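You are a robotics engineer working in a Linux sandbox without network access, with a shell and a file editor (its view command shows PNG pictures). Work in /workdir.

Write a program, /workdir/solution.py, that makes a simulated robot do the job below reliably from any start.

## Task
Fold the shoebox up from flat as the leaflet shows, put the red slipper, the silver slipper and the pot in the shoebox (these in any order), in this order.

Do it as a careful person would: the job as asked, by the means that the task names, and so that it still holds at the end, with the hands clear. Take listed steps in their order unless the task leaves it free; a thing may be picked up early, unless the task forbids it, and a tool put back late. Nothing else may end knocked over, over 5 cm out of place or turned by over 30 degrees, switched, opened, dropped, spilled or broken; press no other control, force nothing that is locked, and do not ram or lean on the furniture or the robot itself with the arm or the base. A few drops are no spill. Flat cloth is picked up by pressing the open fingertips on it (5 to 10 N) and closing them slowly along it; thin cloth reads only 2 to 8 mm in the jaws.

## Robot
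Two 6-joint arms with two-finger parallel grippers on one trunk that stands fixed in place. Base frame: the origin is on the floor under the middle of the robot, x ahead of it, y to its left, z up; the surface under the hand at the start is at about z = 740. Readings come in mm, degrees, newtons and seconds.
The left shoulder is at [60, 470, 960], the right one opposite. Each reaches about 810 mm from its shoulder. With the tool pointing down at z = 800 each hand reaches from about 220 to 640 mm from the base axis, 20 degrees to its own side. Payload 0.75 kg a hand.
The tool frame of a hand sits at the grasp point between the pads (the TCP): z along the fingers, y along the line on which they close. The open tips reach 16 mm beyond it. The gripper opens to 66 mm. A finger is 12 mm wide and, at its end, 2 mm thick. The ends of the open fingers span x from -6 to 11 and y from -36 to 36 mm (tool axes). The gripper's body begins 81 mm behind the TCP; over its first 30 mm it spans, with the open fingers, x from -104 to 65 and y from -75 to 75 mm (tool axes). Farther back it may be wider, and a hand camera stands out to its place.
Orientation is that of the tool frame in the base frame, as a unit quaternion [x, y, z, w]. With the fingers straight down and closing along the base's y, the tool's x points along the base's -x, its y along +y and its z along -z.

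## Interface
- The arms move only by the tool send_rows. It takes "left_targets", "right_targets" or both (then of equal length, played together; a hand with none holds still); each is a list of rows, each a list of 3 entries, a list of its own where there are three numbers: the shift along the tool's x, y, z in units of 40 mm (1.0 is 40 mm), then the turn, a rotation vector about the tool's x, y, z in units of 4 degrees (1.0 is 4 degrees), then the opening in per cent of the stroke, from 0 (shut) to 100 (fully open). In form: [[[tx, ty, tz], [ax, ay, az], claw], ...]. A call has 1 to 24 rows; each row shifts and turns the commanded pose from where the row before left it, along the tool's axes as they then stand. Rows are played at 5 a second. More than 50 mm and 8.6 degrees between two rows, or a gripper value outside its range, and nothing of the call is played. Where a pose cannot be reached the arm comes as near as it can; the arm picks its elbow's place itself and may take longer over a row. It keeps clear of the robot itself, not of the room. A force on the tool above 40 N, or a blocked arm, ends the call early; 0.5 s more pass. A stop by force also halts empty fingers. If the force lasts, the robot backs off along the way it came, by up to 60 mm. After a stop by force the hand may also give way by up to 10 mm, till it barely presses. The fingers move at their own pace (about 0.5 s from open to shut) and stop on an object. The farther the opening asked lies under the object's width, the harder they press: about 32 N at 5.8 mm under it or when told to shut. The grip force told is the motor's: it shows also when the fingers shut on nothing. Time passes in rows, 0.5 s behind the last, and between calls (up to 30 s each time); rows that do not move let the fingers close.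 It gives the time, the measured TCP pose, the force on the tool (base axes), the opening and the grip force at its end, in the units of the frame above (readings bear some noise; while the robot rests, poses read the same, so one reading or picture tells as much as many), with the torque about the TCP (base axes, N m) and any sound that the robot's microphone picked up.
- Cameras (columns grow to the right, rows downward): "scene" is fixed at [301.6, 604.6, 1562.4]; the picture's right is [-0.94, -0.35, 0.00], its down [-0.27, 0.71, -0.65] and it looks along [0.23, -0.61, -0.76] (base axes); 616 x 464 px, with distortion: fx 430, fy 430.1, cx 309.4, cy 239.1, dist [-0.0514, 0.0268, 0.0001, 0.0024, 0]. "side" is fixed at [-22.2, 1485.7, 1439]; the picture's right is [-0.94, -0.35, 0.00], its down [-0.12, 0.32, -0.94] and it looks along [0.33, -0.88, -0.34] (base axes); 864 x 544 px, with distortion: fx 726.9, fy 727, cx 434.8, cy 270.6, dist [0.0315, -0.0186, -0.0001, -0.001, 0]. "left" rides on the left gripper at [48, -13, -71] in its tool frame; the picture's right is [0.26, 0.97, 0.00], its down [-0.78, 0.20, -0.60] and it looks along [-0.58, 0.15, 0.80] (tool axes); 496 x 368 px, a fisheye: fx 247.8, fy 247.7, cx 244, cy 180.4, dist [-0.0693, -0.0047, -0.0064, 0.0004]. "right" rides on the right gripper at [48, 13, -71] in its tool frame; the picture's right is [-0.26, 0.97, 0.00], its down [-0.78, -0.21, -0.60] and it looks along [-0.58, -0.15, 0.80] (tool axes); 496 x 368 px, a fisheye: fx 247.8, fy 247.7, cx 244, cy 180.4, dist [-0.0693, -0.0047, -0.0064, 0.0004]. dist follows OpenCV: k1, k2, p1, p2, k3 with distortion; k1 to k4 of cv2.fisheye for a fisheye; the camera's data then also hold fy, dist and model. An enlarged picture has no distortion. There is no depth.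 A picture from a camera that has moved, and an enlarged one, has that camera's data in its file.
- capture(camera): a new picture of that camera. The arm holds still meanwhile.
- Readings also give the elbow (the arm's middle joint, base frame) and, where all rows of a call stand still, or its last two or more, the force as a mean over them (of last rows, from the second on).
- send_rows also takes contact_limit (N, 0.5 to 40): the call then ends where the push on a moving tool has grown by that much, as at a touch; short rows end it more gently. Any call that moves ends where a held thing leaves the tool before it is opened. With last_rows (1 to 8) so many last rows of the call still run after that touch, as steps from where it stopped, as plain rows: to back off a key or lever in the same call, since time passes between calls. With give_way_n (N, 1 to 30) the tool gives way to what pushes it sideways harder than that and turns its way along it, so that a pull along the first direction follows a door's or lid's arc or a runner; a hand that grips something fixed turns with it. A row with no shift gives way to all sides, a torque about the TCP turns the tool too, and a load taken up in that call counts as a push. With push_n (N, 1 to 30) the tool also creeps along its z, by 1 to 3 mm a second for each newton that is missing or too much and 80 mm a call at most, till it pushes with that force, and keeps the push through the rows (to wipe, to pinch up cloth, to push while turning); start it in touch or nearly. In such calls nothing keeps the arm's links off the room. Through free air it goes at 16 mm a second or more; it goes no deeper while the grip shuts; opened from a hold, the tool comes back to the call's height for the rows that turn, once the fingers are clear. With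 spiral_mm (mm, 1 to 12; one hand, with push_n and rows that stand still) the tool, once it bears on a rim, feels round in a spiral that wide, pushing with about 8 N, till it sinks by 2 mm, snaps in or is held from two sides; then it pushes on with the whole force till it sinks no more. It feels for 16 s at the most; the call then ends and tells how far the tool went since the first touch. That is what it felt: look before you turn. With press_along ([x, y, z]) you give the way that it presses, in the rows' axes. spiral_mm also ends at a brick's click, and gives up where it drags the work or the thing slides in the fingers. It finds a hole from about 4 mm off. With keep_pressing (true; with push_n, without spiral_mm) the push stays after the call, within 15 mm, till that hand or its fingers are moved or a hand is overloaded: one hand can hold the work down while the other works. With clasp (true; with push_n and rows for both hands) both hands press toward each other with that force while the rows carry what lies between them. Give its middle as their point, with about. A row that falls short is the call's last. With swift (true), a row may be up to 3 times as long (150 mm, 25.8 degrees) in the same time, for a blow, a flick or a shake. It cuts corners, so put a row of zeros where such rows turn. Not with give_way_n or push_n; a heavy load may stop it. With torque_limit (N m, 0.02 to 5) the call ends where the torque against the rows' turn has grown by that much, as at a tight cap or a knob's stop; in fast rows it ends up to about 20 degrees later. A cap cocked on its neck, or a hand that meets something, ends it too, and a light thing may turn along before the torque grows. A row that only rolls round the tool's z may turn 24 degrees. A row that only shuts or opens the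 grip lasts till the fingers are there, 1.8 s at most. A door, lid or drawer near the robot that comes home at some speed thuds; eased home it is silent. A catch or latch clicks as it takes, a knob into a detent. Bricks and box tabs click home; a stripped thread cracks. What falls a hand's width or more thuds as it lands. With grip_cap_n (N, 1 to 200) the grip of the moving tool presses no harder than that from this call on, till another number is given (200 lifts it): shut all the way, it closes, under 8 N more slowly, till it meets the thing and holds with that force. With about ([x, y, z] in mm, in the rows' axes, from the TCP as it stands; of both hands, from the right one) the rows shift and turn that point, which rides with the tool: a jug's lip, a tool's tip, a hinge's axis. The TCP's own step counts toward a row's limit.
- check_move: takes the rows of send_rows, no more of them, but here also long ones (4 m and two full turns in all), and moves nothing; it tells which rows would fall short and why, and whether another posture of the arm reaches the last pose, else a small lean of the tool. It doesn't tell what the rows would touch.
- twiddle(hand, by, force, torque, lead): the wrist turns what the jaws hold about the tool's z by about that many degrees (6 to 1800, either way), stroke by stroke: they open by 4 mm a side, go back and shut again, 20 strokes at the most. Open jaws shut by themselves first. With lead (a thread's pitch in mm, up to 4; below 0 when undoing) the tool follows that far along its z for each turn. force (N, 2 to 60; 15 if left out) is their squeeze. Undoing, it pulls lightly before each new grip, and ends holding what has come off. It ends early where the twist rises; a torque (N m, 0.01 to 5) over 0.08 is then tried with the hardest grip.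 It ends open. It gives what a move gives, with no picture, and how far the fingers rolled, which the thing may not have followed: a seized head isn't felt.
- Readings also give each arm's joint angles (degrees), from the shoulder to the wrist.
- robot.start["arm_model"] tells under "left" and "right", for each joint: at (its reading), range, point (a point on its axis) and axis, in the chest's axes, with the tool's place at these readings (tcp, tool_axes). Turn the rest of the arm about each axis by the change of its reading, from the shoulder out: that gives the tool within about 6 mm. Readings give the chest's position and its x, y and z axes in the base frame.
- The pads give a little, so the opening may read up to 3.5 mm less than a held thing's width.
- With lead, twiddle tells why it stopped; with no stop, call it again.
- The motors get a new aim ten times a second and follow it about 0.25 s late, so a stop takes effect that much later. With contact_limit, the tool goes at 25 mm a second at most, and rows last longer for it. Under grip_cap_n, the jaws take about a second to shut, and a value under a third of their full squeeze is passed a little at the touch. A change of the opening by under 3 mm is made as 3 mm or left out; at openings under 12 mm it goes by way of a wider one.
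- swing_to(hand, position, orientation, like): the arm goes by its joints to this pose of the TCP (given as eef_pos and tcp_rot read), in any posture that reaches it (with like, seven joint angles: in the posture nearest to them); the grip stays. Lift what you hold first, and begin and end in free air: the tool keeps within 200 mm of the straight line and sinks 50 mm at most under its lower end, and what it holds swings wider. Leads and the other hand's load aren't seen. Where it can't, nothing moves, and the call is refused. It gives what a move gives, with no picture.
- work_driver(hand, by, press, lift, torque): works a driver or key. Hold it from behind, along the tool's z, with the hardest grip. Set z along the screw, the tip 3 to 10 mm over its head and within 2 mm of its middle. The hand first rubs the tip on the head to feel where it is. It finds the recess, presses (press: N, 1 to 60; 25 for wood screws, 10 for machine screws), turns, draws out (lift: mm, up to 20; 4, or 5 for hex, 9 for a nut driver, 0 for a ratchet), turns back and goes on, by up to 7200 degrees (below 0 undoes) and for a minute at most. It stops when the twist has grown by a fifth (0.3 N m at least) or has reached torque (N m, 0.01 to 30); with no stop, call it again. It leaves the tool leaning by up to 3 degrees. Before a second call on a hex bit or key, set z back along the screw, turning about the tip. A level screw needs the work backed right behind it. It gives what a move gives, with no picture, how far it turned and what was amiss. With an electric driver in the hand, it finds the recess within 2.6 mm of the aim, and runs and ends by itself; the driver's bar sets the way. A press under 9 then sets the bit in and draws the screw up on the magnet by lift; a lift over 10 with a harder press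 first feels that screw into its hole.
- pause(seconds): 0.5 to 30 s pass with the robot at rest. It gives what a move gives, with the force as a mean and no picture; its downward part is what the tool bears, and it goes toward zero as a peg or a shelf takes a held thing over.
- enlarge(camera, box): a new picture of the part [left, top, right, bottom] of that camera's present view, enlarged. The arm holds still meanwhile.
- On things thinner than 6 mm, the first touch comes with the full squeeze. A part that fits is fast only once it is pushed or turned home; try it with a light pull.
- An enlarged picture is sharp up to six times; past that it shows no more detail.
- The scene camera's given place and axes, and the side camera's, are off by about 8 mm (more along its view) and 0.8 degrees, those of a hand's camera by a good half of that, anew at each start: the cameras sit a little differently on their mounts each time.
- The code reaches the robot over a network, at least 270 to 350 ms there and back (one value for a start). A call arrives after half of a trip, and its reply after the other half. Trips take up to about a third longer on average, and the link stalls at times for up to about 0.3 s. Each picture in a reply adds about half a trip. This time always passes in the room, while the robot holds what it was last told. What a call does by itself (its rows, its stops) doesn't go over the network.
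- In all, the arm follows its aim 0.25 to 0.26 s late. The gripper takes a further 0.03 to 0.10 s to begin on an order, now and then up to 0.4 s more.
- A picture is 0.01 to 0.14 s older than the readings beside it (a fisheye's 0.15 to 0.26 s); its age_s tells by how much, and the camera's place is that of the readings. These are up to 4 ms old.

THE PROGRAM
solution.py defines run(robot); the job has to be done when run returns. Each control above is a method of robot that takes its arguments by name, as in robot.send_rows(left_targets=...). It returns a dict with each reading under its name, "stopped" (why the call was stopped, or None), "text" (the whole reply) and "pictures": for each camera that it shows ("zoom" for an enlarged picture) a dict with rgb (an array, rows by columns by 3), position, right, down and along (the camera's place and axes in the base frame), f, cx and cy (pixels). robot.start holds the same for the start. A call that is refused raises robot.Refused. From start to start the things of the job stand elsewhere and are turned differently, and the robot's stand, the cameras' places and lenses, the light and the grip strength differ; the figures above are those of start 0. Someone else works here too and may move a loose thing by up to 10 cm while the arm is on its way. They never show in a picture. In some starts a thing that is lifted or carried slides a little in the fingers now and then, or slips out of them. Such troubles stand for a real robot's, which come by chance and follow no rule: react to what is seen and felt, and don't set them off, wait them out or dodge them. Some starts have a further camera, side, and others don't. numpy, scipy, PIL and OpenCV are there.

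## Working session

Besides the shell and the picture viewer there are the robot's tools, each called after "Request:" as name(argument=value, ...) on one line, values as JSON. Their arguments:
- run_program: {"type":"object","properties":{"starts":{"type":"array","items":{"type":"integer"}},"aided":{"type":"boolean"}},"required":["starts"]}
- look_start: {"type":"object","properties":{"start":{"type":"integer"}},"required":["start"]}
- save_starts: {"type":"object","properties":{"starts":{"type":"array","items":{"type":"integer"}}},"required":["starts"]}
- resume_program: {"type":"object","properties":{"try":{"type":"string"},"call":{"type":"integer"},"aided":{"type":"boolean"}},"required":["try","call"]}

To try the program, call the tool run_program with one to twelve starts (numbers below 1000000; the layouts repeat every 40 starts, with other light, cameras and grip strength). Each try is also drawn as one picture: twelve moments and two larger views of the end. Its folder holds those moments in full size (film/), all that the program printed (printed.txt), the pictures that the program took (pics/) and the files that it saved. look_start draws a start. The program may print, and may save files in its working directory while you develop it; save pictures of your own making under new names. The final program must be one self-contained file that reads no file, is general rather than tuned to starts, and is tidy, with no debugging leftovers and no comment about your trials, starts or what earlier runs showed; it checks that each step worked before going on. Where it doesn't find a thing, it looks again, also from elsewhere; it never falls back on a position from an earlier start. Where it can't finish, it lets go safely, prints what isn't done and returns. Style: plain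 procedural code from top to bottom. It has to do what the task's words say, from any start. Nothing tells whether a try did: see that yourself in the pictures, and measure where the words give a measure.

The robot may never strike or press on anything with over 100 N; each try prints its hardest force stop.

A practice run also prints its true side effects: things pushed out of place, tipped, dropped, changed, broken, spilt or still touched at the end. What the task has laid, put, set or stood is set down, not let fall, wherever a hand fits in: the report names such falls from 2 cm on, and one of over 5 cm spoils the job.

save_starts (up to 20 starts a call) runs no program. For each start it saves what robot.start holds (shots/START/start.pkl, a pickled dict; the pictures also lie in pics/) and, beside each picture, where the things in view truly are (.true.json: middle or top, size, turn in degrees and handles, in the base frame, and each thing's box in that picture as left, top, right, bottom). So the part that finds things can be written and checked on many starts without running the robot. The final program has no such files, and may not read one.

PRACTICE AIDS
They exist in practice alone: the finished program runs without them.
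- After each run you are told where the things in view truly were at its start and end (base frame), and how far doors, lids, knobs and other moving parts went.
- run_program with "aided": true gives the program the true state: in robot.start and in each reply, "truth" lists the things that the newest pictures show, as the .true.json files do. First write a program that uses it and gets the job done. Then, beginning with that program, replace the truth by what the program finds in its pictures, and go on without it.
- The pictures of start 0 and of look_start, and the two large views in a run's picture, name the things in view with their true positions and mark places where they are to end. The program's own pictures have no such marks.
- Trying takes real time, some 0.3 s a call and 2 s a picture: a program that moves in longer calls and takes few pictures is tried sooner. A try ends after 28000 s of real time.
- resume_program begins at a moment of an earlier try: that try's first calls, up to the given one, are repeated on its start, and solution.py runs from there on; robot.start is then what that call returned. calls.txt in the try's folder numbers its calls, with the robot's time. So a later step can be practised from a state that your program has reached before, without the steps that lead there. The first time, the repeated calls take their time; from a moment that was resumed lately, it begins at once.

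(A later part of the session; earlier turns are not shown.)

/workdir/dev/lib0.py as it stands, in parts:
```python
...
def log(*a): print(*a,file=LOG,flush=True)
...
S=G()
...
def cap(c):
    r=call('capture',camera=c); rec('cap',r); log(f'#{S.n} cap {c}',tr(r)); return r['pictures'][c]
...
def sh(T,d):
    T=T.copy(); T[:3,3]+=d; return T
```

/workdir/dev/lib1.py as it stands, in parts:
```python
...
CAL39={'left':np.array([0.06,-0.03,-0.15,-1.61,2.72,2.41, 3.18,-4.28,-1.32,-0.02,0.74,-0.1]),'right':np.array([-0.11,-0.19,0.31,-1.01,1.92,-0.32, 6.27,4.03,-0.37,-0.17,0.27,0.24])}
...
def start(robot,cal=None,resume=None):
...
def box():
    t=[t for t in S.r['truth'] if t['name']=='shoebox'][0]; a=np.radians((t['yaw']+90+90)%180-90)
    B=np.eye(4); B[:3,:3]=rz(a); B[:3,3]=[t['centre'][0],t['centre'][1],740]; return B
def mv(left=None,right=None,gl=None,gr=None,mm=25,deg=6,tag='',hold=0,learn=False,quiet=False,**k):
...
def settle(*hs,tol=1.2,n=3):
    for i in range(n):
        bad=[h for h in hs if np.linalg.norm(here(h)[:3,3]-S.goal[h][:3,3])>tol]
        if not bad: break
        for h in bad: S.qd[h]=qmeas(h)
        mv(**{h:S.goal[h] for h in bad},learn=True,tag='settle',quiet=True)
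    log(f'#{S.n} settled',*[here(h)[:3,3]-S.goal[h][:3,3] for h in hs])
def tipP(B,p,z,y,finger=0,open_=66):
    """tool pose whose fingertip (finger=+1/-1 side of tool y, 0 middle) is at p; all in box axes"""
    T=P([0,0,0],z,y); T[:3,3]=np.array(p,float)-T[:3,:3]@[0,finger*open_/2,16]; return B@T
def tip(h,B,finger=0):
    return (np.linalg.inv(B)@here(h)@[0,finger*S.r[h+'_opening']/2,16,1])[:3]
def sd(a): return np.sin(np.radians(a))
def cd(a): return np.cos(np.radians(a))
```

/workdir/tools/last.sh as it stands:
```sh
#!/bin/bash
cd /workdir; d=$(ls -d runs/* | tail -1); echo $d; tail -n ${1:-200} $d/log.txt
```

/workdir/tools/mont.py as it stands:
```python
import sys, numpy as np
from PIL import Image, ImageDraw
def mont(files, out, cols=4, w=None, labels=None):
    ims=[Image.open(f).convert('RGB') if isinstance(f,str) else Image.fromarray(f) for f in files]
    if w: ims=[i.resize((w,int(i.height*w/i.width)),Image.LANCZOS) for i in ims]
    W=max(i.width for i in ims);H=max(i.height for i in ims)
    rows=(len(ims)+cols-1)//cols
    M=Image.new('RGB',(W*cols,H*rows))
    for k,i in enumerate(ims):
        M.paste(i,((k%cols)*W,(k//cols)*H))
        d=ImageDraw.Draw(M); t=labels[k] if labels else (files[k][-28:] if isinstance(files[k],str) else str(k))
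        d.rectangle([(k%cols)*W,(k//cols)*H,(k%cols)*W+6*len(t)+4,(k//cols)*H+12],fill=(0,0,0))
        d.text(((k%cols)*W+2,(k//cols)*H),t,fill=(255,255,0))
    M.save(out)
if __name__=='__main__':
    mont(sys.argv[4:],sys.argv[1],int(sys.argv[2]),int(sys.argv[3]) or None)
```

View /workdir/view/m.png

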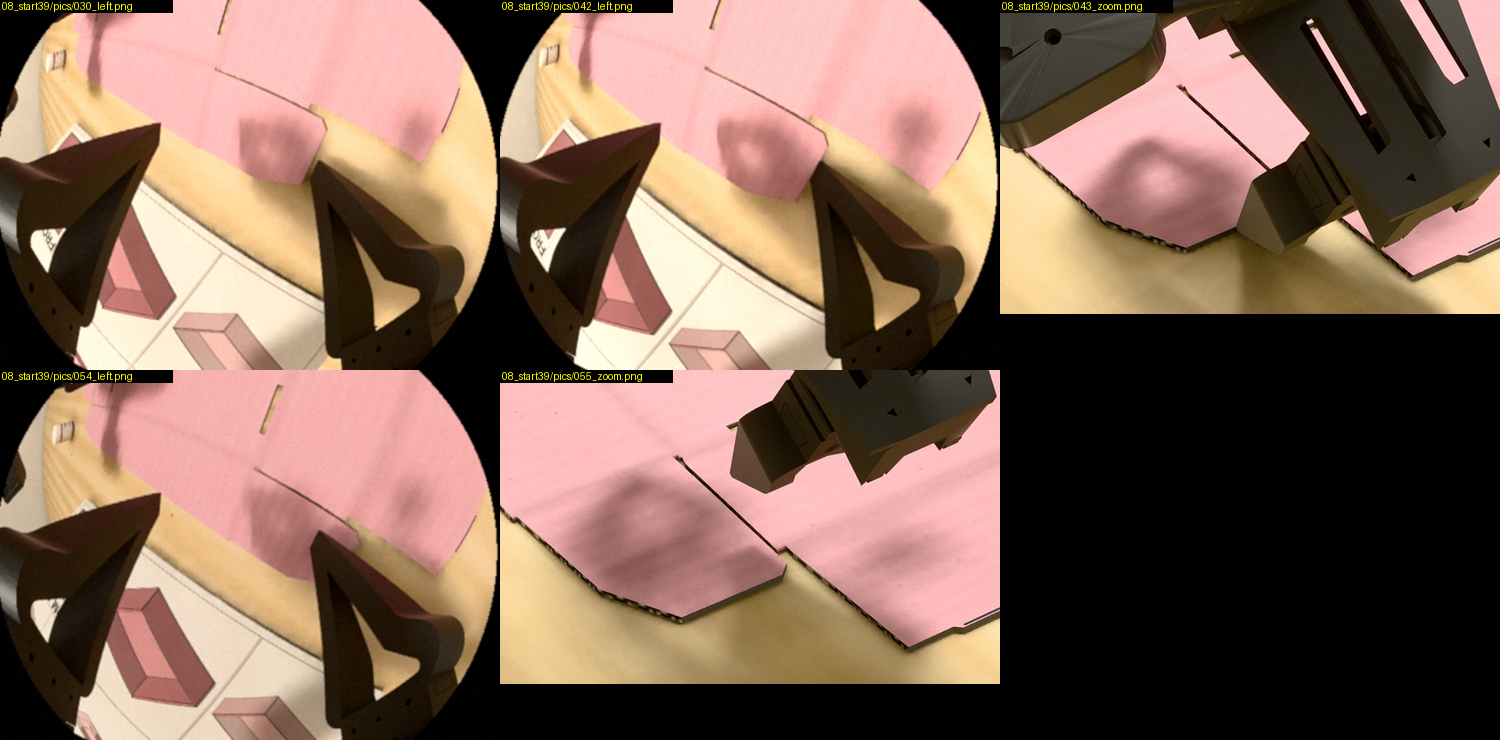

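```bash
cd /workdir && cat > solution.py <<'E'
import sys,time; sys.path.insert(0,'/workdir/dev')
from lib1 import *
def run(robot):
    start(robot,CAL39); B=box()
    R=lambda h:tipP(B,[20,-50,h],[0,sd(10),-cd(10)],[0,1,0])
    mv(right=R(60),gr=0,quiet=True); mv(right=R(15),learn=True,quiet=True); settle('right'); mv(right=R(-2),mm=6,tag='pin')
    for t,u,e in ((0,100,174.3),(12,-100,174.3),(22,100,174.3),(50,-100,174.3),(12,0,223)):
        B=box(); log('=== tilt',t,'u',u)
        L=lambda v,h:tipP(B,[u,e+v,h],[0,-sd(t),-cd(t)],[0,1,0],1)
        g=100
        if t<5: L=lambda v,h:tipP(B,[u,e+v,h],[0,-sd(4),-cd(4)],[0,1,0],1)
        mv(left=[sh(S.goal['left'],[0,0,30]),L(6,40)],learn=True,quiet=True); mv(left=L(6,8),learn=True,quiet=True); settle('left')
        mv(left=L(6,-1.5),mm=3,tag='touch'); log('     ',tip('left',B,1))
        for v in (0,-5,-10):
            mv(left=L(v,-1.5),mm=2,tag=f'v{v}'); log('     ',tip('left',B,1))
        for hh in (6,14,22):
            mv(left=L(-10-hh*hh/140,hh),mm=3,tag=f'h{hh}'); log('     ',tip('left',B,1))
        mv(left=L(10,30),tag='away')
E
```

```text
(no output)
```

Request:
run_program(starts=[39], aided=true)

```text
start 39: the program ran to its end; ended at 109 s after 70 calls; force stops 1, the hardest at 40 N; side effects: shoebox is still touched; picture: runs/009_start39/film.png
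truly, at the start (base frame, mm): shoebox middle [411.0, -17.0, 741.0], turned -91.0 degrees; red slipper middle [403.0, 336.0, 758.0], turned -56.0 degrees; shoebox inside top [415.0, -17.0, 742.0], turned -91.0 degrees; silver slipper middle [327.0, -298.0, 758.0], turned 14.0 degrees; pot middle [534.0, -286.0, 759.0], turned -86.0 degrees; shoebox left front ear middle [311.0, 123.0, 741.0], turned to 0.0 degrees (shut 90.0, open 0.0); shoebox right front ear middle [305.0, -152.0, 741.0], turned to 0.0 degrees (shut 90.0, open 0.0); shoebox right outer wall middle [408.0, -152.0, 741.0], turned to 0.0 degrees (shut 90.0, open 0.0); shoebox right wall top middle [407.0, -182.0, 741.0], turned to 0.0 degrees (shut 90.0, open 0.0); shoebox front wall middle [307.0, -15.0, 741.0], turned to 0.0 degrees (shut 90.0, open 0.0); shoebox right inner wall middle [407.0, -213.0, 741.0], turned to 0.0 degrees (shut 90.0, open 0.0); shoebox left outer wall middle [414.0, 117.0, 741.0], turned to 0.0 degrees (shut 90.0, open 0.0); shoebox left wall top middle [415.0, 148.0, 741.0], turned to 0.0 degrees (shut 90.0, open 0.0); shoebox left inner wall middle [416.0, 178.0, 741.0], turned to 0.0 degrees (shut 90.0, open 0.0); shoebox right back ear middle [511.0, -157.0, 741.0], turned to 0.0 degrees (shut 90.0, open 0.0); shoebox left back ear middle [517.0, 118.0, 741.0], turned to 0.0 degrees (shut 90.0, open 0.0)
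truly, at the end (base frame, mm): shoebox middle [419.0, -29.0, 741.0], turned -91.0 degrees; red slipper middle [403.0, 336.0, 758.0], turned -56.0 degrees; shoebox inside top [423.0, -29.0, 742.0], turned -91.0 degrees; silver slipper middle [327.0, -298.0, 758.0], turned 14.0 degrees; pot middle [534.0, -286.0, 759.0], turned -86.0 degrees; shoebox left inner wall middle [422.0, 166.0, 741.0], turned to -0.0 degrees (shut 90.0, open 0.0); shoebox left wall top middle [422.0, 136.0, 741.0], turned to -0.0 degrees (shut 90.0, open 0.0); shoebox right outer wall middle [417.0, -164.0, 741.0], turned to 0.0 degrees (shut 90.0, open 0.0); shoebox back wall middle [524.0, -31.0, 741.0], turned to 0.1 degrees (shut 90.0, open 0.0); shoebox left outer wall middle [421.0, 105.0, 741.0], turned to 0.0 degrees (shut 90.0, open 0.0); shoebox right wall top middle [417.0, -195.0, 741.0], turned to -0.0 degrees (shut 90.0, open 0.0); shoebox front wall middle [315.0, -28.0, 741.0], turned to 0.0 degrees (shut 90.0, open 0.0); shoebox right back ear middle [520.0, -169.0, 741.0], turned to 0.0 degrees (shut 90.0, open 0.0); shoebox left back ear middle [524.0, 107.0, 741.0], turned to 0.0 degrees (shut 90.0, open 0.0); shoebox left front ear middle [318.0, 110.0, 741.0], turned to 0.3 degrees (shut 90.0, open 0.0); shoebox right front ear middle [314.0, -166.0, 741.0], turned to 0.2 degrees (shut 90.0, open 0.0)
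truly, parts that move: shoebox left front ear turns from 90 (shut) to 0 (open) degrees: 0 at the start, 0 to 1.3 on the way, 0.3 at the end; shoebox right front ear turns from 90 (shut) to 0 (open) degrees: 0 at the start, 0 to 0.2 on the way, 0.2 at the end; shoebox right outer wall turns from 90 (shut) to 0 (open) degrees: 0 at the start, 0 to 0.1 on the way, 0 at the end; shoebox right wall top turns from 90 (shut) to 0 (open) degrees: 0 at the start, 0 to 0 on the way, -0 at the end; shoebox front wall turns from 90 (shut) to 0 (open) degrees: 0 at the start, 0 to 0.1 on the way, 0 at the end; shoebox right inner wall turns from 90 (shut) to 0 (open) degrees: 0 at the start, 0 to 0 on the way, -0 at the end; shoebox left outer wall turns from 90 (shut) to 0 (open) degrees: 0 at the start, 0 to 0.2 on the way, 0 at the end; shoebox left wall top turns from 90 (shut) to 0 (open) degrees: 0 at the start, 0 to 0 on the way, -0 at the end
```

```bash
cd /workdir && tools/last.sh | awk '/^      \[/{printf "%s\n",$0; next} {printf "\n%s",$0}' | grep -v '^$'
```

```text
runs/009_start39
#7 settled [-0.1 -0.5 -1.5]
#8 pin Rerr[-1.1 -0.4  3.5] F[-7. -9. 15.] o0 box[412, -16, 741] -91/0  
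=== tilt 0 u 100
#13 settled [-0.2 -0.1 -2.1]
#14 touch Lerr[ 1.1 -0.9  0. ] F[-12.   9.   4.] o66 box[413, -15, 741] -91/0        [101.2 179.3  -1.5]
#15 v0 Lerr[ 0.3  2.1 -0.3] F[-11.  10.   4.] o66 box[413, -15, 741] -91/0        [100.1 176.4  -1.7]
#16 v-5 Lerr[ 1.6  6.5 -0.5] F[-13.  14.   6.] o66 box[413, -15, 741] -92/0        [101.1 175.9  -1.7]
#17 v-10 Lerr[ 4.  10.  -0.6] F[-13.  15.   5.] o66 box[414, -15, 741] -92/0        [103.5 174.6  -1.6]
#18 h6 Lerr[ 5.6  8.9 -1.4] F[ 9. -0. -5.] o66 box[415, -15, 741] -92/0 LBE=5       [105.3 173.2   5. ]
#19 h14 Lerr[-0.3  0.8 -2. ] F[-1.  2. -5.] o66 box[415, -15, 741] -92/0        [ 99.7 163.7  12.2]
#20 h22 Lerr[-0.3  0.5 -1.4] F[-3.  1. -4.] o66 box[415, -15, 741] -92/0        [ 99.6 161.4  20.8]
#21 away Lerr[-0.5  1.7 -3. ] F[12. -9. -4.] o66 box[415, -15, 741] -92/0  
=== tilt 12 u -100
#25 settled [ 0.6 -0.2  0.6]
#26 touch Lerr[-0.7  2.1  1.8] F[-4.  4. 14.] o66 box[415, -15, 741] -92/0        [-101.1  182.4    0.4]
#27 v0 Lerr[0.2 7.  1.6] F[-10.  17.  17.] o66 box[415, -15, 741] -92/0        [-100.6  181.5    0.4]
#28 v-5 Lerr[1.8 7.3 1.6] F[-7. 15. 13.] o66 box[415, -15, 741] -92/0        [-99.  176.9   0.3]
#29 v-10 Lerr[3.4 7.7 1.4] F[-6. 17. 12.] o66 box[415, -16, 741] -91/0        [-97.3 172.2   0.2]
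#30 h6 Lerr[ 1.8  7.4 -3.8] F[-0.  7. -4.] o66 box[415, -16, 741] -91/0 LFE=1       [-98.8 171.8   2.7]
#31 h14 Lerr[ 0.7  4.7 -1.6] F[-1.  1. -4.] o66 box[415, -16, 741] -91/0        [-99.6 167.9  12.8]
#32 h22 Lerr[-0.8  0.9  0. ] F[-1.  0. -5.] o66 box[415, -16, 741] -91/0        [-100.8  161.7   22.2]
#33 away Lerr[ 0.  -0.4 -1.5] F[ 6. -6. -4.] o66 box[415, -16, 741] -91/0  
=== tilt 22 u 100
#38 settled [-0.4  1.4 -0.6]
#39 touch Lerr[ 1.8 -1.6  0.7] F[-6.  5.  4.] o66 box[415, -16, 741] -91/0        [102.1 178.6  -0.9]
#40 v0 Lerr[1.5 2.1 0.5] F[-10.   7.   4.] o66 box[415, -16, 741] -91/0        [101.5 176.4  -1. ]
#41 v-5 Lerr[4.3 6.6 0.4] F[-10.  12.   6.] o66 box[415, -16, 741] -91/0        [104.1 176.   -1. ]
#42 v-10 Lerr[7.7 9.9 0.2] F[-10.  13.   5.] o66 box[416, -16, 741] -91/0        [107.4 174.5  -1.1]
#43 h6 Lerr[ 4.9  9.6 -4.2] F[-2.  7. -5.] o66 box[416, -16, 741] -92/0 LBE=2       [104.6 174.1   2.2]
#44 h14 Lerr[ 0.4 -1.2 -0.5] F[-2.  1. -5.] o66 box[416, -16, 741] -92/0        [100.5 161.7  13.6]
#45 h22 Lerr[ 0.9 -2.   1.8] F[-2.  0. -5.] o66 box[416, -16, 741] -92/0        [101.  158.8  23.8]
#46 away Lerr[ 3.7 -1.1  2.1] F[11. -6. -4.] o66 box[416, -16, 741] -92/0  
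=== tilt 50 u -100
#50 settled [ 0.4  0.2 -0.9]
#51 touch Lerr[ 0.5 -0.2  3.3] F[-8. 12. 17.] o65 box[416, -16, 741] -92/0        [-99.5 179.8   2.1]
#52 v0 Lerr[3.3 2.2 3.5] F[-7. 17. 18.] o65 box[416, -16, 741] -92/0        [-96.9 176.2   2.2]
#53 v-5 Lerr[4.6 4.1 3. ] F[-8. 20. 19.] o65 box[416, -16, 741] -92/0        [-95.9 173.3   1.7]
#54 v-10 Lerr[0. 0. 0.] F[-1.  1.  2.] o66 box[417, -17, 741] -91/0  STOP stopped in row 3 (left hand): the force on the tool passed its limit at 40 N (the readings are from after the stop); the commanded pose is now the measured one      [-95.4 171.7   1.8]
#55 h6 Lerr[ 2.9 -3.3  8.2] F[ 0.  1. -5.] o66 box[420, -21, 741] -91/0        [-96.2 160.5  14.2]
#56 h14 Lerr[ 0.4 -1.4  6.5] F[ 5. -3. -6.] o66 box[419, -20, 741] -91/0        [-99.  161.4  20.6]
#57 h22 Lerr[-0.8 -0.8  5.9] F[ 3. -1. -6.] o66 box[419, -20, 741] -91/0        [-100.4  159.9   27.9]
#58 away Lerr[ 1.8 -2.5  5.4] F[ 6. -4. -6.] o66 box[419, -20, 741] -91/0  
=== tilt 12 u 0
#62 settled [-0.1  0.5  0.8]
#63 touch Lerr[-1.1  2.   0.8] F[-4.  3.  5.] o66 box[419, -20, 741] -91/0        [ -1.4 231.   -0.5]
#64 v0 Lerr[-0.2 -0.3  1.5] F[-7.  4.  2.] o66 box[419, -20, 741] -91/0        [ -0.1 222.7   0.1]
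#65 v-5 Lerr[2.1 2.2 1.1] F[-7.  8.  2.] o66 box[419, -23, 741] -91/0        [  2.1 220.3  -0.2]
#66 v-10 Lerr[0.3 2.1 1.1] F[-7.  6.  2.] o66 box[419, -28, 741] -91/0        [  0.3 215.   -0.4]
#67 h6 Lerr[ 3.8 -3.5 13.1] F[-1. -0. -6.] o66 box[419, -29, 741] -91/0        [  4.5 208.9  18.7]
#68 h14 Lerr[ 3.2 -3.9 12.2] F[-2.  2. -4.] o66 box[419, -29, 741] -91/0        [  3.9 207.4  25.8]
#69 h22 Lerr[ 2.4 -3.6 12.2] F[-1.  1. -4.] o66 box[419, -29, 741] -91/0        [  3.1 205.6  33.8]
#70 away Lerr[ 6.1 -2.3 11.9] F[ 8. -5. -4.] o66 box[419, -29, 741] -91/0  
```

```bash
cd /workdir && cat > solution.py <<'E'
import sys,time; sys.path.insert(0,'/workdir/dev')
from lib1 import *
def run(robot):
    start(robot,CAL39)
    for cap_,top in ((6,20),(10,48),(4,48)):
        B=box(); log('=== cap',cap_)
        L=lambda t,h,o=66,v=162:tipP(B,[0,v,h],[0,sd(t),-cd(t)],[0,1,0],-1,o)
        mv(left=L(-2.5,50),gl=100,learn=True,quiet=True); mv(left=L(-2.5,10),learn=True,quiet=True); settle('left')
        mv(left=L(-2.5,-1),mm=3,tag='touch'); log('     ',tip('left',B,1),tip('left',B,-1))
        if cap_==6: cap('left')
        mv(gl=0,grip_cap_n=cap_,hold=6,tag='close'); log('     ',tip('left',B,1),tip('left',B,-1),S.r['left_finger_force'])
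        o=S.r['left_opening']; v=162+(66-o)/2
        for t in range(4,top+1,8 if top<30 else 11):
            mv(left=L(t,-1,o,v),deg=2,tag=f't{t}'); log('     ',tip('left',B,1),tip('left',B,-1))
        cap('left')
        mv(gl=100,tag='open'); mv(left=sh(S.goal['left'],[0,0,50]),tag='up')
E
```

```text
(no output)
```

Request:
run_program(starts=[39], aided=true)

```text
start 39: the program ran to its end; ended at 88 s after 45 calls; force stops 0; side effects: none; picture: runs/010_start39/film.png
truly, at the start (base frame, mm): shoebox middle [411.0, -17.0, 741.0], turned -91.0 degrees; red slipper middle [403.0, 336.0, 758.0], turned -56.0 degrees; shoebox inside top [415.0, -17.0, 742.0], turned -91.0 degrees; silver slipper middle [327.0, -298.0, 758.0], turned 14.0 degrees; pot middle [534.0, -286.0, 759.0], turned -86.0 degrees; shoebox left front ear middle [311.0, 123.0, 741.0], turned to 0.0 degrees (shut 90.0, open 0.0); shoebox right front ear middle [305.0, -152.0, 741.0], turned to 0.0 degrees (shut 90.0, open 0.0); shoebox right outer wall middle [408.0, -152.0, 741.0], turned to 0.0 degrees (shut 90.0, open 0.0); shoebox right wall top middle [407.0, -182.0, 741.0], turned to 0.0 degrees (shut 90.0, open 0.0); shoebox front wall middle [307.0, -15.0, 741.0], turned to 0.0 degrees (shut 90.0, open 0.0); shoebox right inner wall middle [407.0, -213.0, 741.0], turned to 0.0 degrees (shut 90.0, open 0.0); shoebox left outer wall middle [414.0, 117.0, 741.0], turned to 0.0 degrees (shut 90.0, open 0.0); shoebox left wall top middle [415.0, 148.0, 741.0], turned to 0.0 degrees (shut 90.0, open 0.0); shoebox left inner wall middle [416.0, 178.0, 741.0], turned to 0.0 degrees (shut 90.0, open 0.0); shoebox right back ear middle [511.0, -157.0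, 741.0], turned to 0.0 degrees (shut 90.0, open 0.0); shoebox left back ear middle [517.0, 118.0, 741.0], turned to 0.0 degrees (shut 90.0, open 0.0)
truly, at the end (base frame, mm): shoebox middle [403.0, -31.0, 741.0], turned -90.0 degrees; red slipper middle [403.0, 336.0, 758.0], turned -56.0 degrees; shoebox inside top [407.0, -31.0, 742.0], turned -90.0 degrees; silver slipper middle [322.0, -301.0, 758.0], turned 20.0 degrees; pot middle [534.0, -286.0, 759.0], turned -86.0 degrees; shoebox left wall top middle [404.0, 134.0, 741.0], turned to 1.0 degrees (shut 90.0, open 0.0); shoebox left inner wall middle [404.0, 165.0, 742.0], turned to 0.1 degrees (shut 90.0, open 0.0); shoebox left outer wall middle [404.0, 103.0, 741.0], turned to -0.0 degrees (shut 90.0, open 0.0); shoebox left back ear middle [507.0, 106.0, 741.0], turned to 0.0 degrees (shut 90.0, open 0.0); shoebox left front ear middle [301.0, 108.0, 741.0], turned to 0.1 degrees (shut 90.0, open 0.0); shoebox back wall middle [507.0, -32.0, 741.0], turned to 0.2 degrees (shut 90.0, open 0.0); shoebox front wall middle [298.0, -30.0, 741.0], turned to 0.1 degrees (shut 90.0, open 0.0); shoebox leaflet middle [711.0, 37.0, 873.0], turned -86.0 degrees; shoebox right inner wall middle [401.0, -227.0, 741.0], turned to 0.1 degrees (shut 90.0, open 0.0); shoebox right outer wall middle [401.0, -165.0, 741.0], turned to -0.0 degrees (shut 90.0, open 0.0); shoebox right wall top middle [401.0, -196.0, 741.0], turned to 0.2 degrees (shut 90.0, open 0.0)
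truly, parts that move: shoebox left front ear turns from 90 (shut) to 0 (open) degrees: 0 at the start, -0.2 to 0.1 on the way, 0.1 at the end; shoebox right front ear turns from 90 (shut) to 0 (open) degrees: 0 at the start, 0 to 0 on the way, 0 at the end; shoebox right outer wall turns from 90 (shut) to 0 (open) degrees: 0 at the start, 0 to 0.4 on the way, -0 at the end; shoebox right wall top turns from 90 (shut) to 0 (open) degrees: 0 at the start, 0 to 0.2 on the way, 0.2 at the end; shoebox front wall turns from 90 (shut) to 0 (open) degrees: 0 at the start, -0.2 to 0.2 on the way, 0.1 at the end; shoebox right inner wall turns from 90 (shut) to 0 (open) degrees: 0 at the start, 0 to 0.1 on the way, 0.1 at the end; shoebox left outer wall turns from 90 (shut) to 0 (open) degrees: 0 at the start, -2.4 to 0 on the way, -0 at the end; shoebox left wall top turns from 90 (shut) to 0 (open) degrees: 0 at the start, -5.3 to 1.4 on the way, 1 at the end
```

```bash
cd /workdir && cat > tools/last.sh <<'E'
#!/bin/bash
cd /workdir; d=$(ls -d runs/* | tail -1); echo $d; tail -n ${1:-200} $d/log.txt | awk '/^      /{gsub(/ +/," "); printf "%s",$0; next} {gsub(/ +/," "); printf "\n%s",$0}' | grep -v '^$'
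E
tools/last.sh; d=$(ls -d runs/* | tail -1); python3 tools/mont.py view/m.png 4 400 $(ls $d/pics/*.png | tail -n +5)
```

```text
runs/010_start39
=== cap 6
#7 settled [-1.5 2. -2.3]
#8 touch Lerr[-0. 1. 3.3] F[-1. 1. 16.] o66 box[411, -17, 741] -91/0  [ -0.1 228.8 -0.7] [ 0.1 163. 2.3]
#9 cap left box[411, -17, 741] -91/0 
#10 close Lerr[0.2 6.1 2.5] F[-7. 8. 20.] o56 box[411, -17, 741] -91/0  [ -0.2 229. -0.9] [ 0.3 173.4 0.9] 4.6
#11 t4 Lerr[ 0.7 -0.5 1.5] F[-5. 5. 6.] o40 box[411, -17, 741] -91/0  [ 0.6 214.5 3.7] [ 0.8 174.3 1.1]
#12 t12 Lerr[-1. 0.2 -1.4] F[-5. 6. 3.] o15 box[411, -6, 741] -91/0  [ -1. 201.8 4.9] [ -1. 187.3 1.8]
#13 t20 Lerr[-1.8 1.4 -3.8] F[-6. 8. 2.] o0 box[411, -3, 741] -91/0  [ -1.9 194.7 4.8] [ -1.9 194.7 4.8]
#14 cap left box[411, -3, 741] -91/0 
#15 open Lerr[3.4 3.8 3.8] F[-4. 7. 11.] o64 box[415, -20, 741] -91/0 LIW=1 
#16 up Lerr[ 0.1 -0.1 -3.1] F[-0. 2. -4.] o66 box[414, -21, 741] -91/0 LIW=1 
=== cap 10
#20 settled [ 0.3 -0.4 0.6]
#21 touch Lerr[ 0.6 -1.2 3.5] F[-5. 4. 12.] o66 box[414, -21, 741] -91/0 LIW=1  [ 0.7 226.6 -0.6] [ 0.7 160.8 2.6]
#22 close Lerr[4.7 0.5 2.7] F[-5. 6. 12.] o27 box[413, -35, 741] -92/0  [ 4.8 208.7 -0.4] [ 4.9 182.1 0.9] 8.1
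#23 t4 Lerr[ 1.3 -1.2 1.3] F[-6. 4. 6.] o11 box[411, -33, 741] -92/0  [ 1.4 199.3 1.6] [ 1.5 188.2 0.9]
#24 t15 Lerr[ 0. 0.2 -1.2] F[-7. 7. 4.] o0 box[411, -28, 741] -91/0  [ -0.1 194.7 1.3] [ -0.1 194.7 1.3]
#25 t26 Lerr[-1. 1.1 -3. ] F[-7. 8. 3.] o0 box[410, -27, 741] -91/0  [ -1.1 194.7 1.8] [ -1.1 194.7 1.8]
#26 t37 Lerr[-0.5 0.5 -2.8] F[-8. 10. 3.] o0 box[410, -27, 741] -91/0  [ -0.6 192.8 4.1] [ -0.6 192.8 4.1]
#27 t48 Lerr[-1.1 0.8 -3. ] F[-10. 13. 4.] o0 box[410, -27, 741] -91/0  [ -1.2 191.3 5.8] [ -1.2 191.3 5.8]
#28 cap left box[410, -27, 741] -91/0 
#29 open Lerr[ 6.6 -0.2 16.2] F[-1. 3. 17.] o63 box[410, -28, 741] -91/0 LWT=-1 LIW=1 
#30 up Lerr[ 1.2 -1.9 0.3] F[ 8. -11. -5.] o66 box[406, -30, 762] -91/5 LOW=-2 LWT=-5 LIW=-6 
=== cap 4
#35 settled [-0. 0.2 -0.8]
#36 touch Lerr[-0.1 0.5 3.1] F[-5. 5. 10.] o66 box[402, -40, 741] -91/0 LWT=0 LIW=0  [ -0.1 228.4 -0.7] [ -0.1 162.6 2. ]
#37 close Lerr[0.6 1.7 3. ] F[-4. 5. 14.] o61 box[402, -40, 741] -91/0 LWT=0 LIW=0  [ 0.5 227.2 -0.6] [ 0.7 166.3 1.7] 2.5
#38 t4 Lerr[ 0.8 -1.4 1.4] F[-6. 5. 4.] o45 box[403, -37, 741] -91/0  [ 0.9 215.6 3.8] [ 1. 171.1 1.1]
#39 t15 Lerr[-0. 0.2 -1.5] F[-6. 6. 2.] o12 box[403, -29, 741] -90/0  [ -0.1 200. 7. ] [ -0. 188.2 3.8]
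#40 t26 Lerr[-0.7 -0. -1. ] F[-7. 9. 2.] o1 box[403, -29, 741] -90/0  [ -0.7 192.2 11.5] [ -0.7 191.4 11.1]
#41 t37 Lerr[-0.5 0.7 -1. ] F[-8. 11. 2.] o1 box[403, -29, 741] -90/0  [ -0.6 189.8 16.5] [ -0.6 189.1 16.1]
#42 t48 Lerr[ 0.2 -0.5 -1.1] F[-10. 15. 3.] o1 box[403, -29, 741] -90/0 RBE=1  [ 0.2 184.6 20.7] [ 0.2 184. 20.2]
#43 cap left box[403, -29, 741] -90/0 RBE=1
#44 open Lerr[ 1.7 -0.5 4.7] F[-5. 7. 9.] o64 box[403, -31, 741] -91/0 RBE=1 LWT=1 
#45 up Lerr[ 1.1 -2.5 1.3] F[ 10. -11. -4.] o66 box[403, -31, 741] -90/0 LWT=1 
```

View /workdir/view/m.png

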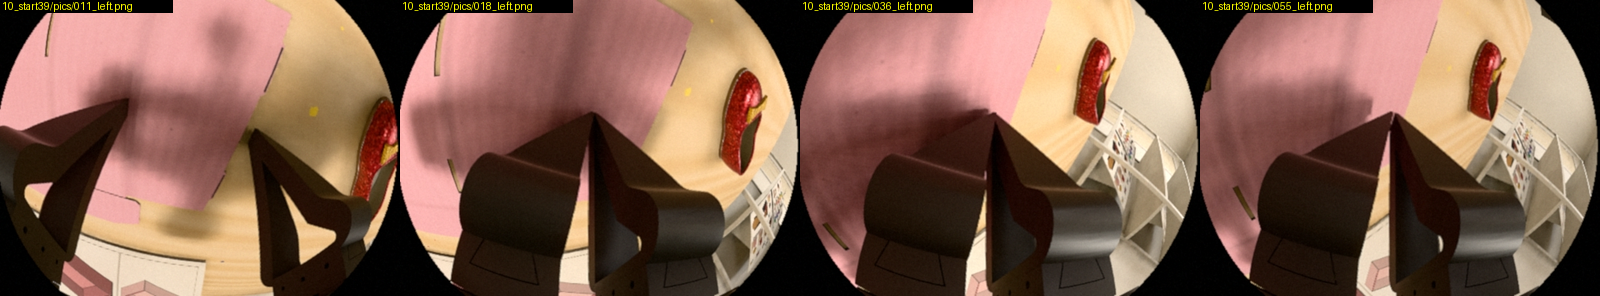

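```bash
cd /workdir && cat > solution.py <<'E'
import sys,time; sys.path.insert(0,'/workdir/dev')
from lib1 import *
def run(robot):
    start(robot,CAL39)
    for cap_,top,b,dep in ((6,12,-1.3,-4),(8,20,-1.8,-5),(6,48,-1.3,-5)):
        B=box(); log('=== cap',cap_)
        L=lambda t,h,o=66,v=160:tipP(B,[0,v,h],[0,sd(t),-cd(t)],[0,1,0],-1,o)
        mv(left=L(b,50),gl=100,learn=True,quiet=True); mv(left=L(b,10),learn=True,quiet=True); settle('left')
        mv(left=L(b,dep+2),mm=3,tag='touch'); log('      ',tip('left',B,1),tip('left',B,-1))
        mv(gl=0,grip_cap_n=cap_,hold=6,tag='close'); log('      ',tip('left',B,1),tip('left',B,-1),S.r['left_finger_force'])
        o=S.r['left_opening']; v=160+(66-o)/2
        for t in range(4,top+1,8 if top<30 else 11):
            mv(left=L(t,dep,o,v),deg=2,tag=f't{t}'); log('      ',tip('left',B,1),tip('left',B,-1))
        cap('left')
        mv(left=L(t,3,o,v),quiet=True); mv(left=L(t,30,o,v),gl=100,tag='up')
E
```

```text
(no output)
```

Request:
run_program(starts=[39], aided=true)

```text
start 39: the program ran to its end; ended at 78 s after 40 calls; force stops 0; side effects: none; picture: runs/011_start39/film.png
truly, at the start (base frame, mm): shoebox middle [411.0, -17.0, 741.0], turned -91.0 degrees; red slipper middle [403.0, 336.0, 758.0], turned -56.0 degrees; shoebox inside top [415.0, -17.0, 742.0], turned -91.0 degrees; silver slipper middle [327.0, -298.0, 758.0], turned 14.0 degrees; pot middle [534.0, -286.0, 759.0], turned -86.0 degrees; shoebox left front ear middle [311.0, 123.0, 741.0], turned to 0.0 degrees (shut 90.0, open 0.0); shoebox right front ear middle [305.0, -152.0, 741.0], turned to 0.0 degrees (shut 90.0, open 0.0); shoebox right outer wall middle [408.0, -152.0, 741.0], turned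 to 0.0 degrees (shut 90.0, open 0.0); shoebox right wall top middle [407.0, -182.0, 741.0], turned to 0.0 degrees (shut 90.0, open 0.0); shoebox front wall middle [307.0, -15.0, 741.0], turned to 0.0 degrees (shut 90.0, open 0.0); shoebox right inner wall middle [407.0, -213.0, 741.0], turned to 0.0 degrees (shut 90.0, open 0.0); shoebox left outer wall middle [414.0, 117.0, 741.0], turned to 0.0 degrees (shut 90.0, open 0.0); shoebox left wall top middle [415.0, 148.0, 741.0], turned to 0.0 degrees (shut 90.0, open 0.0); shoebox left inner wall middle [416.0, 178.0, 741.0], turned to 0.0 degrees (shut 90.0, open 0.0); shoebox right back ear middle [511.0, -157.0, 741.0], turned to 0.0 degrees (shut 90.0, open 0.0); shoebox left back ear middle [517.0, 118.0, 741.0], turned to 0.0 degrees (shut 90.0, open 0.0)
truly, at the end (base frame, mm): shoebox middle [411.0, -24.0, 741.0], turned -93.0 degrees; red slipper middle [403.0, 336.0, 758.0], turned -56.0 degrees; shoebox inside top [415.0, -24.0, 742.0], turned -93.0 degrees; silver slipper middle [327.0, -298.0, 758.0], turned 14.0 degrees; pot middle [534.0, -286.0, 759.0], turned -86.0 degrees; shoebox left inner wall middle [422.0, 170.0, 749.0], turned to 16.2 degrees (shut 90.0, open 0.0); shoebox left wall top middle [420.0, 141.0, 741.0], turned to -0.3 degrees (shut 90.0, open 0.0); shoebox left outer wall middle [419.0, 110.0, 741.0], turned to -0.0 degrees (shut 90.0, open 0.0); shoebox left back ear middle [522.0, 108.0, 741.0], turned to 0.0 degrees (shut 90.0, open 0.0); shoebox left front ear middle [316.0, 119.0, 741.0], turned to 0.0 degrees (shut 90.0, open 0.0); shoebox back wall middle [516.0, -30.0, 741.0], turned to 0.0 degrees (shut 90.0, open 0.0); shoebox front wall middle [307.0, -19.0, 741.0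], turned to 0.1 degrees (shut 90.0, open 0.0); shoebox leaflet middle [711.0, 37.0, 873.0], turned -86.0 degrees; shoebox right outer wall middle [404.0, -158.0, 741.0], turned to 0.0 degrees (shut 90.0, open 0.0); shoebox right inner wall middle [401.0, -220.0, 741.0], turned to -0.0 degrees (shut 90.0, open 0.0); shoebox right wall top middle [403.0, -189.0, 741.0], turned to -0.0 degrees (shut 90.0, open 0.0)
truly, parts that move: shoebox left front ear turns from 90 (shut) to 0 (open) degrees: 0 at the start, 0 to 0.1 on the way, 0 at the end; shoebox right front ear turns from 90 (shut) to 0 (open) degrees: 0 at the start, 0 to 0 on the way, 0 at the end; shoebox right outer wall turns from 90 (shut) to 0 (open) degrees: 0 at the start, 0 to 0 on the way, 0 at the end; shoebox right wall top turns from 90 (shut) to 0 (open) degrees: 0 at the start, 0 to 0 on the way, -0 at the end; shoebox front wall turns from 90 (shut) to 0 (open) degrees: 0 at the start, 0 to 0.1 on the way, 0.1 at the end; shoebox right inner wall turns from 90 (shut) to 0 (open) degrees: 0 at the start, 0 to 0 on the way, -0 at the end; shoebox left outer wall turns from 90 (shut) to 0 (open) degrees: 0 at the start, -0.2 to 0 on the way, -0 at the end; shoebox left wall top turns from 90 (shut) to 0 (open) degrees: 0 at the start, -0.3 to 9.4 on the way, -0.3 at the end
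```

```bash
cd /workdir && tools/last.sh
```

```text
runs/011_start39
=== cap 6
#7 settled [-0.5 0.4 -2.4]
#8 touch Lerr[-1. 1.8 2.9] F[-5. 3. 16.] o66 box[411, -17, 741] -91/0  [ -1. 227.7 -0.6] [ -1.1 161.8 0.9]
#9 close Lerr[-0.6 1.8 2.7] F[-7. 6. 16.] o61 box[412, -15, 741] -91/0  [ -0.7 225.2 -0.7] [ -0.6 164.4 0.7] 7.1
#10 t4 Lerr[1.2 0.1 4.5] F[-8. 9. 12.] o61 box[413, -17, 741] -92/0 LWT=3 LIW=3  [ 1.3 223.1 4.5] [ 1.2 162.6 0.7]
#11 t12 Lerr[ 1.8 -0.5 5.2] F[-8. 9. 13.] o60 box[413, -17, 741] -92/0 LWT=7 LIW=8  [ 2. 221.3 13.7] [ 1.8 162.2 1.4]
#12 cap left box[413, -17, 741] -92/0 LWT=7 LIW=8
#14 up Lerr[-0.3 -2.5 -1. ] F[ 1. -1. -4.] o66 box[413, -19, 741] -92/0 
=== cap 8
#17 settled [-0.4 0.5 0.1]
#18 touch Lerr[0.3 0. 4.3] F[-6. 4. 15.] o66 box[413, -19, 741] -92/0  [ 0.2 225.9 -0.8] [ 0.5 160.1 1.4]
#19 close Lerr[0.8 4.2 3.9] F[-6. 8. 21.] o57 box[414, -18, 741] -92/0  [ 0.1 226. -0.9] [ 1. 168.6 0.6] 6.7
#20 t4 Lerr[3.1 0.2 5.4] F[-10. 10. 12.] o55 box[413, -21, 741] -92/0 LIW=5  [ 3.2 220.7 4.1] [ 3.3 165.5 0.6]
#21 t12 Lerr[ 3.4 -0.1 5.7] F[-8. 10. 12.] o55 box[413, -21, 741] -92/0 LWT=4 LIW=10  [ 3.4 219.2 12.2] [ 3.4 165.5 1. ]
#22 t20 Lerr[ 3.9 -0.1 6.2] F[-6. 8. 10.] o55 box[413, -21, 741] -92/0 LWT=7 LIW=14  [ 4.1 217.1 20.1] [ 4.1 165.3 1.8]
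#23 cap left box[413, -21, 741] -92/0 LWT=7 LIW=14
#25 up Lerr[-0.1 -1.4 0.8] F[ 2. -1. -4.] o66 box[413, -20, 741] -92/0 
=== cap 6
#30 settled [-0.2 0.1 0.5]
#31 touch Lerr[-0. -0.6 3.6] F[-10. 8. 13.] o66 box[413, -21, 741] -92/0  [ 0.1 225.3 -0.9] [ -0.2 159.4 0.6]
#32 close Lerr[ 3.4 -1.8 3.8] F[-7. 8. 12.] o55 box[412, -24, 741] -93/0 LIW=0  [ 3.5 218.9 -0.7] [ 3.5 163.6 0.8] 6.1
#33 t4 Lerr[ 3.4 -1.5 5.6] F[-8. 9. 12.] o55 box[412, -24, 741] -93/0 LWT=0 LIW=5  [ 3.5 218.8 4.2] [ 3.5 164. 0.8]
#34 t15 Lerr[ 3.8 -2.1 6.2] F[-7. 9. 12.] o55 box[412, -24, 741] -93/0 LWT=5 LIW=12  [ 4.1 216.5 15.2] [ 4. 163.3 1.5]
#35 t26 Lerr[ 4.3 -1.8 6.8] F[-5. 8. 10.] o54 box[412, -24, 741] -93/0 LWT=9 LIW=18  [ 4.5 213. 25.4] [ 4.5 163.9 2.2]
#36 t37 Lerr[ 4.3 -1.6 7.3] F[-6. 10. 10.] o53 box[412, -25, 741] -93/0 LWT=9 LIW=29  [ 4.5 207. 34.4] [ 4.8 164.7 3.3]
#37 t48 Lerr[ 4.5 -2.1 7.6] F[-6. 11. 10.] o53 box[412, -25, 741] -93/0 LWT=9 LIW=40  [ 4.6 199.6 42.2] [ 5. 163.8 3.7]
#38 cap left box[412, -25, 741] -93/0 LWT=9 LIW=41
#39 Lerr[0. 0. 0.] F[ 6. -7. -1.] o37 box[411, -24, 741] -93/0 LIW=16 STOP stopped in row 1 (left hand): the held thing left the tool; the commanded pose is now the measured one
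#40 up Lerr[ 2.5 -3. 12.3] F[ 2. -3. -4.] o66 box[411, -24, 741] -93/0 LIW=16 
```

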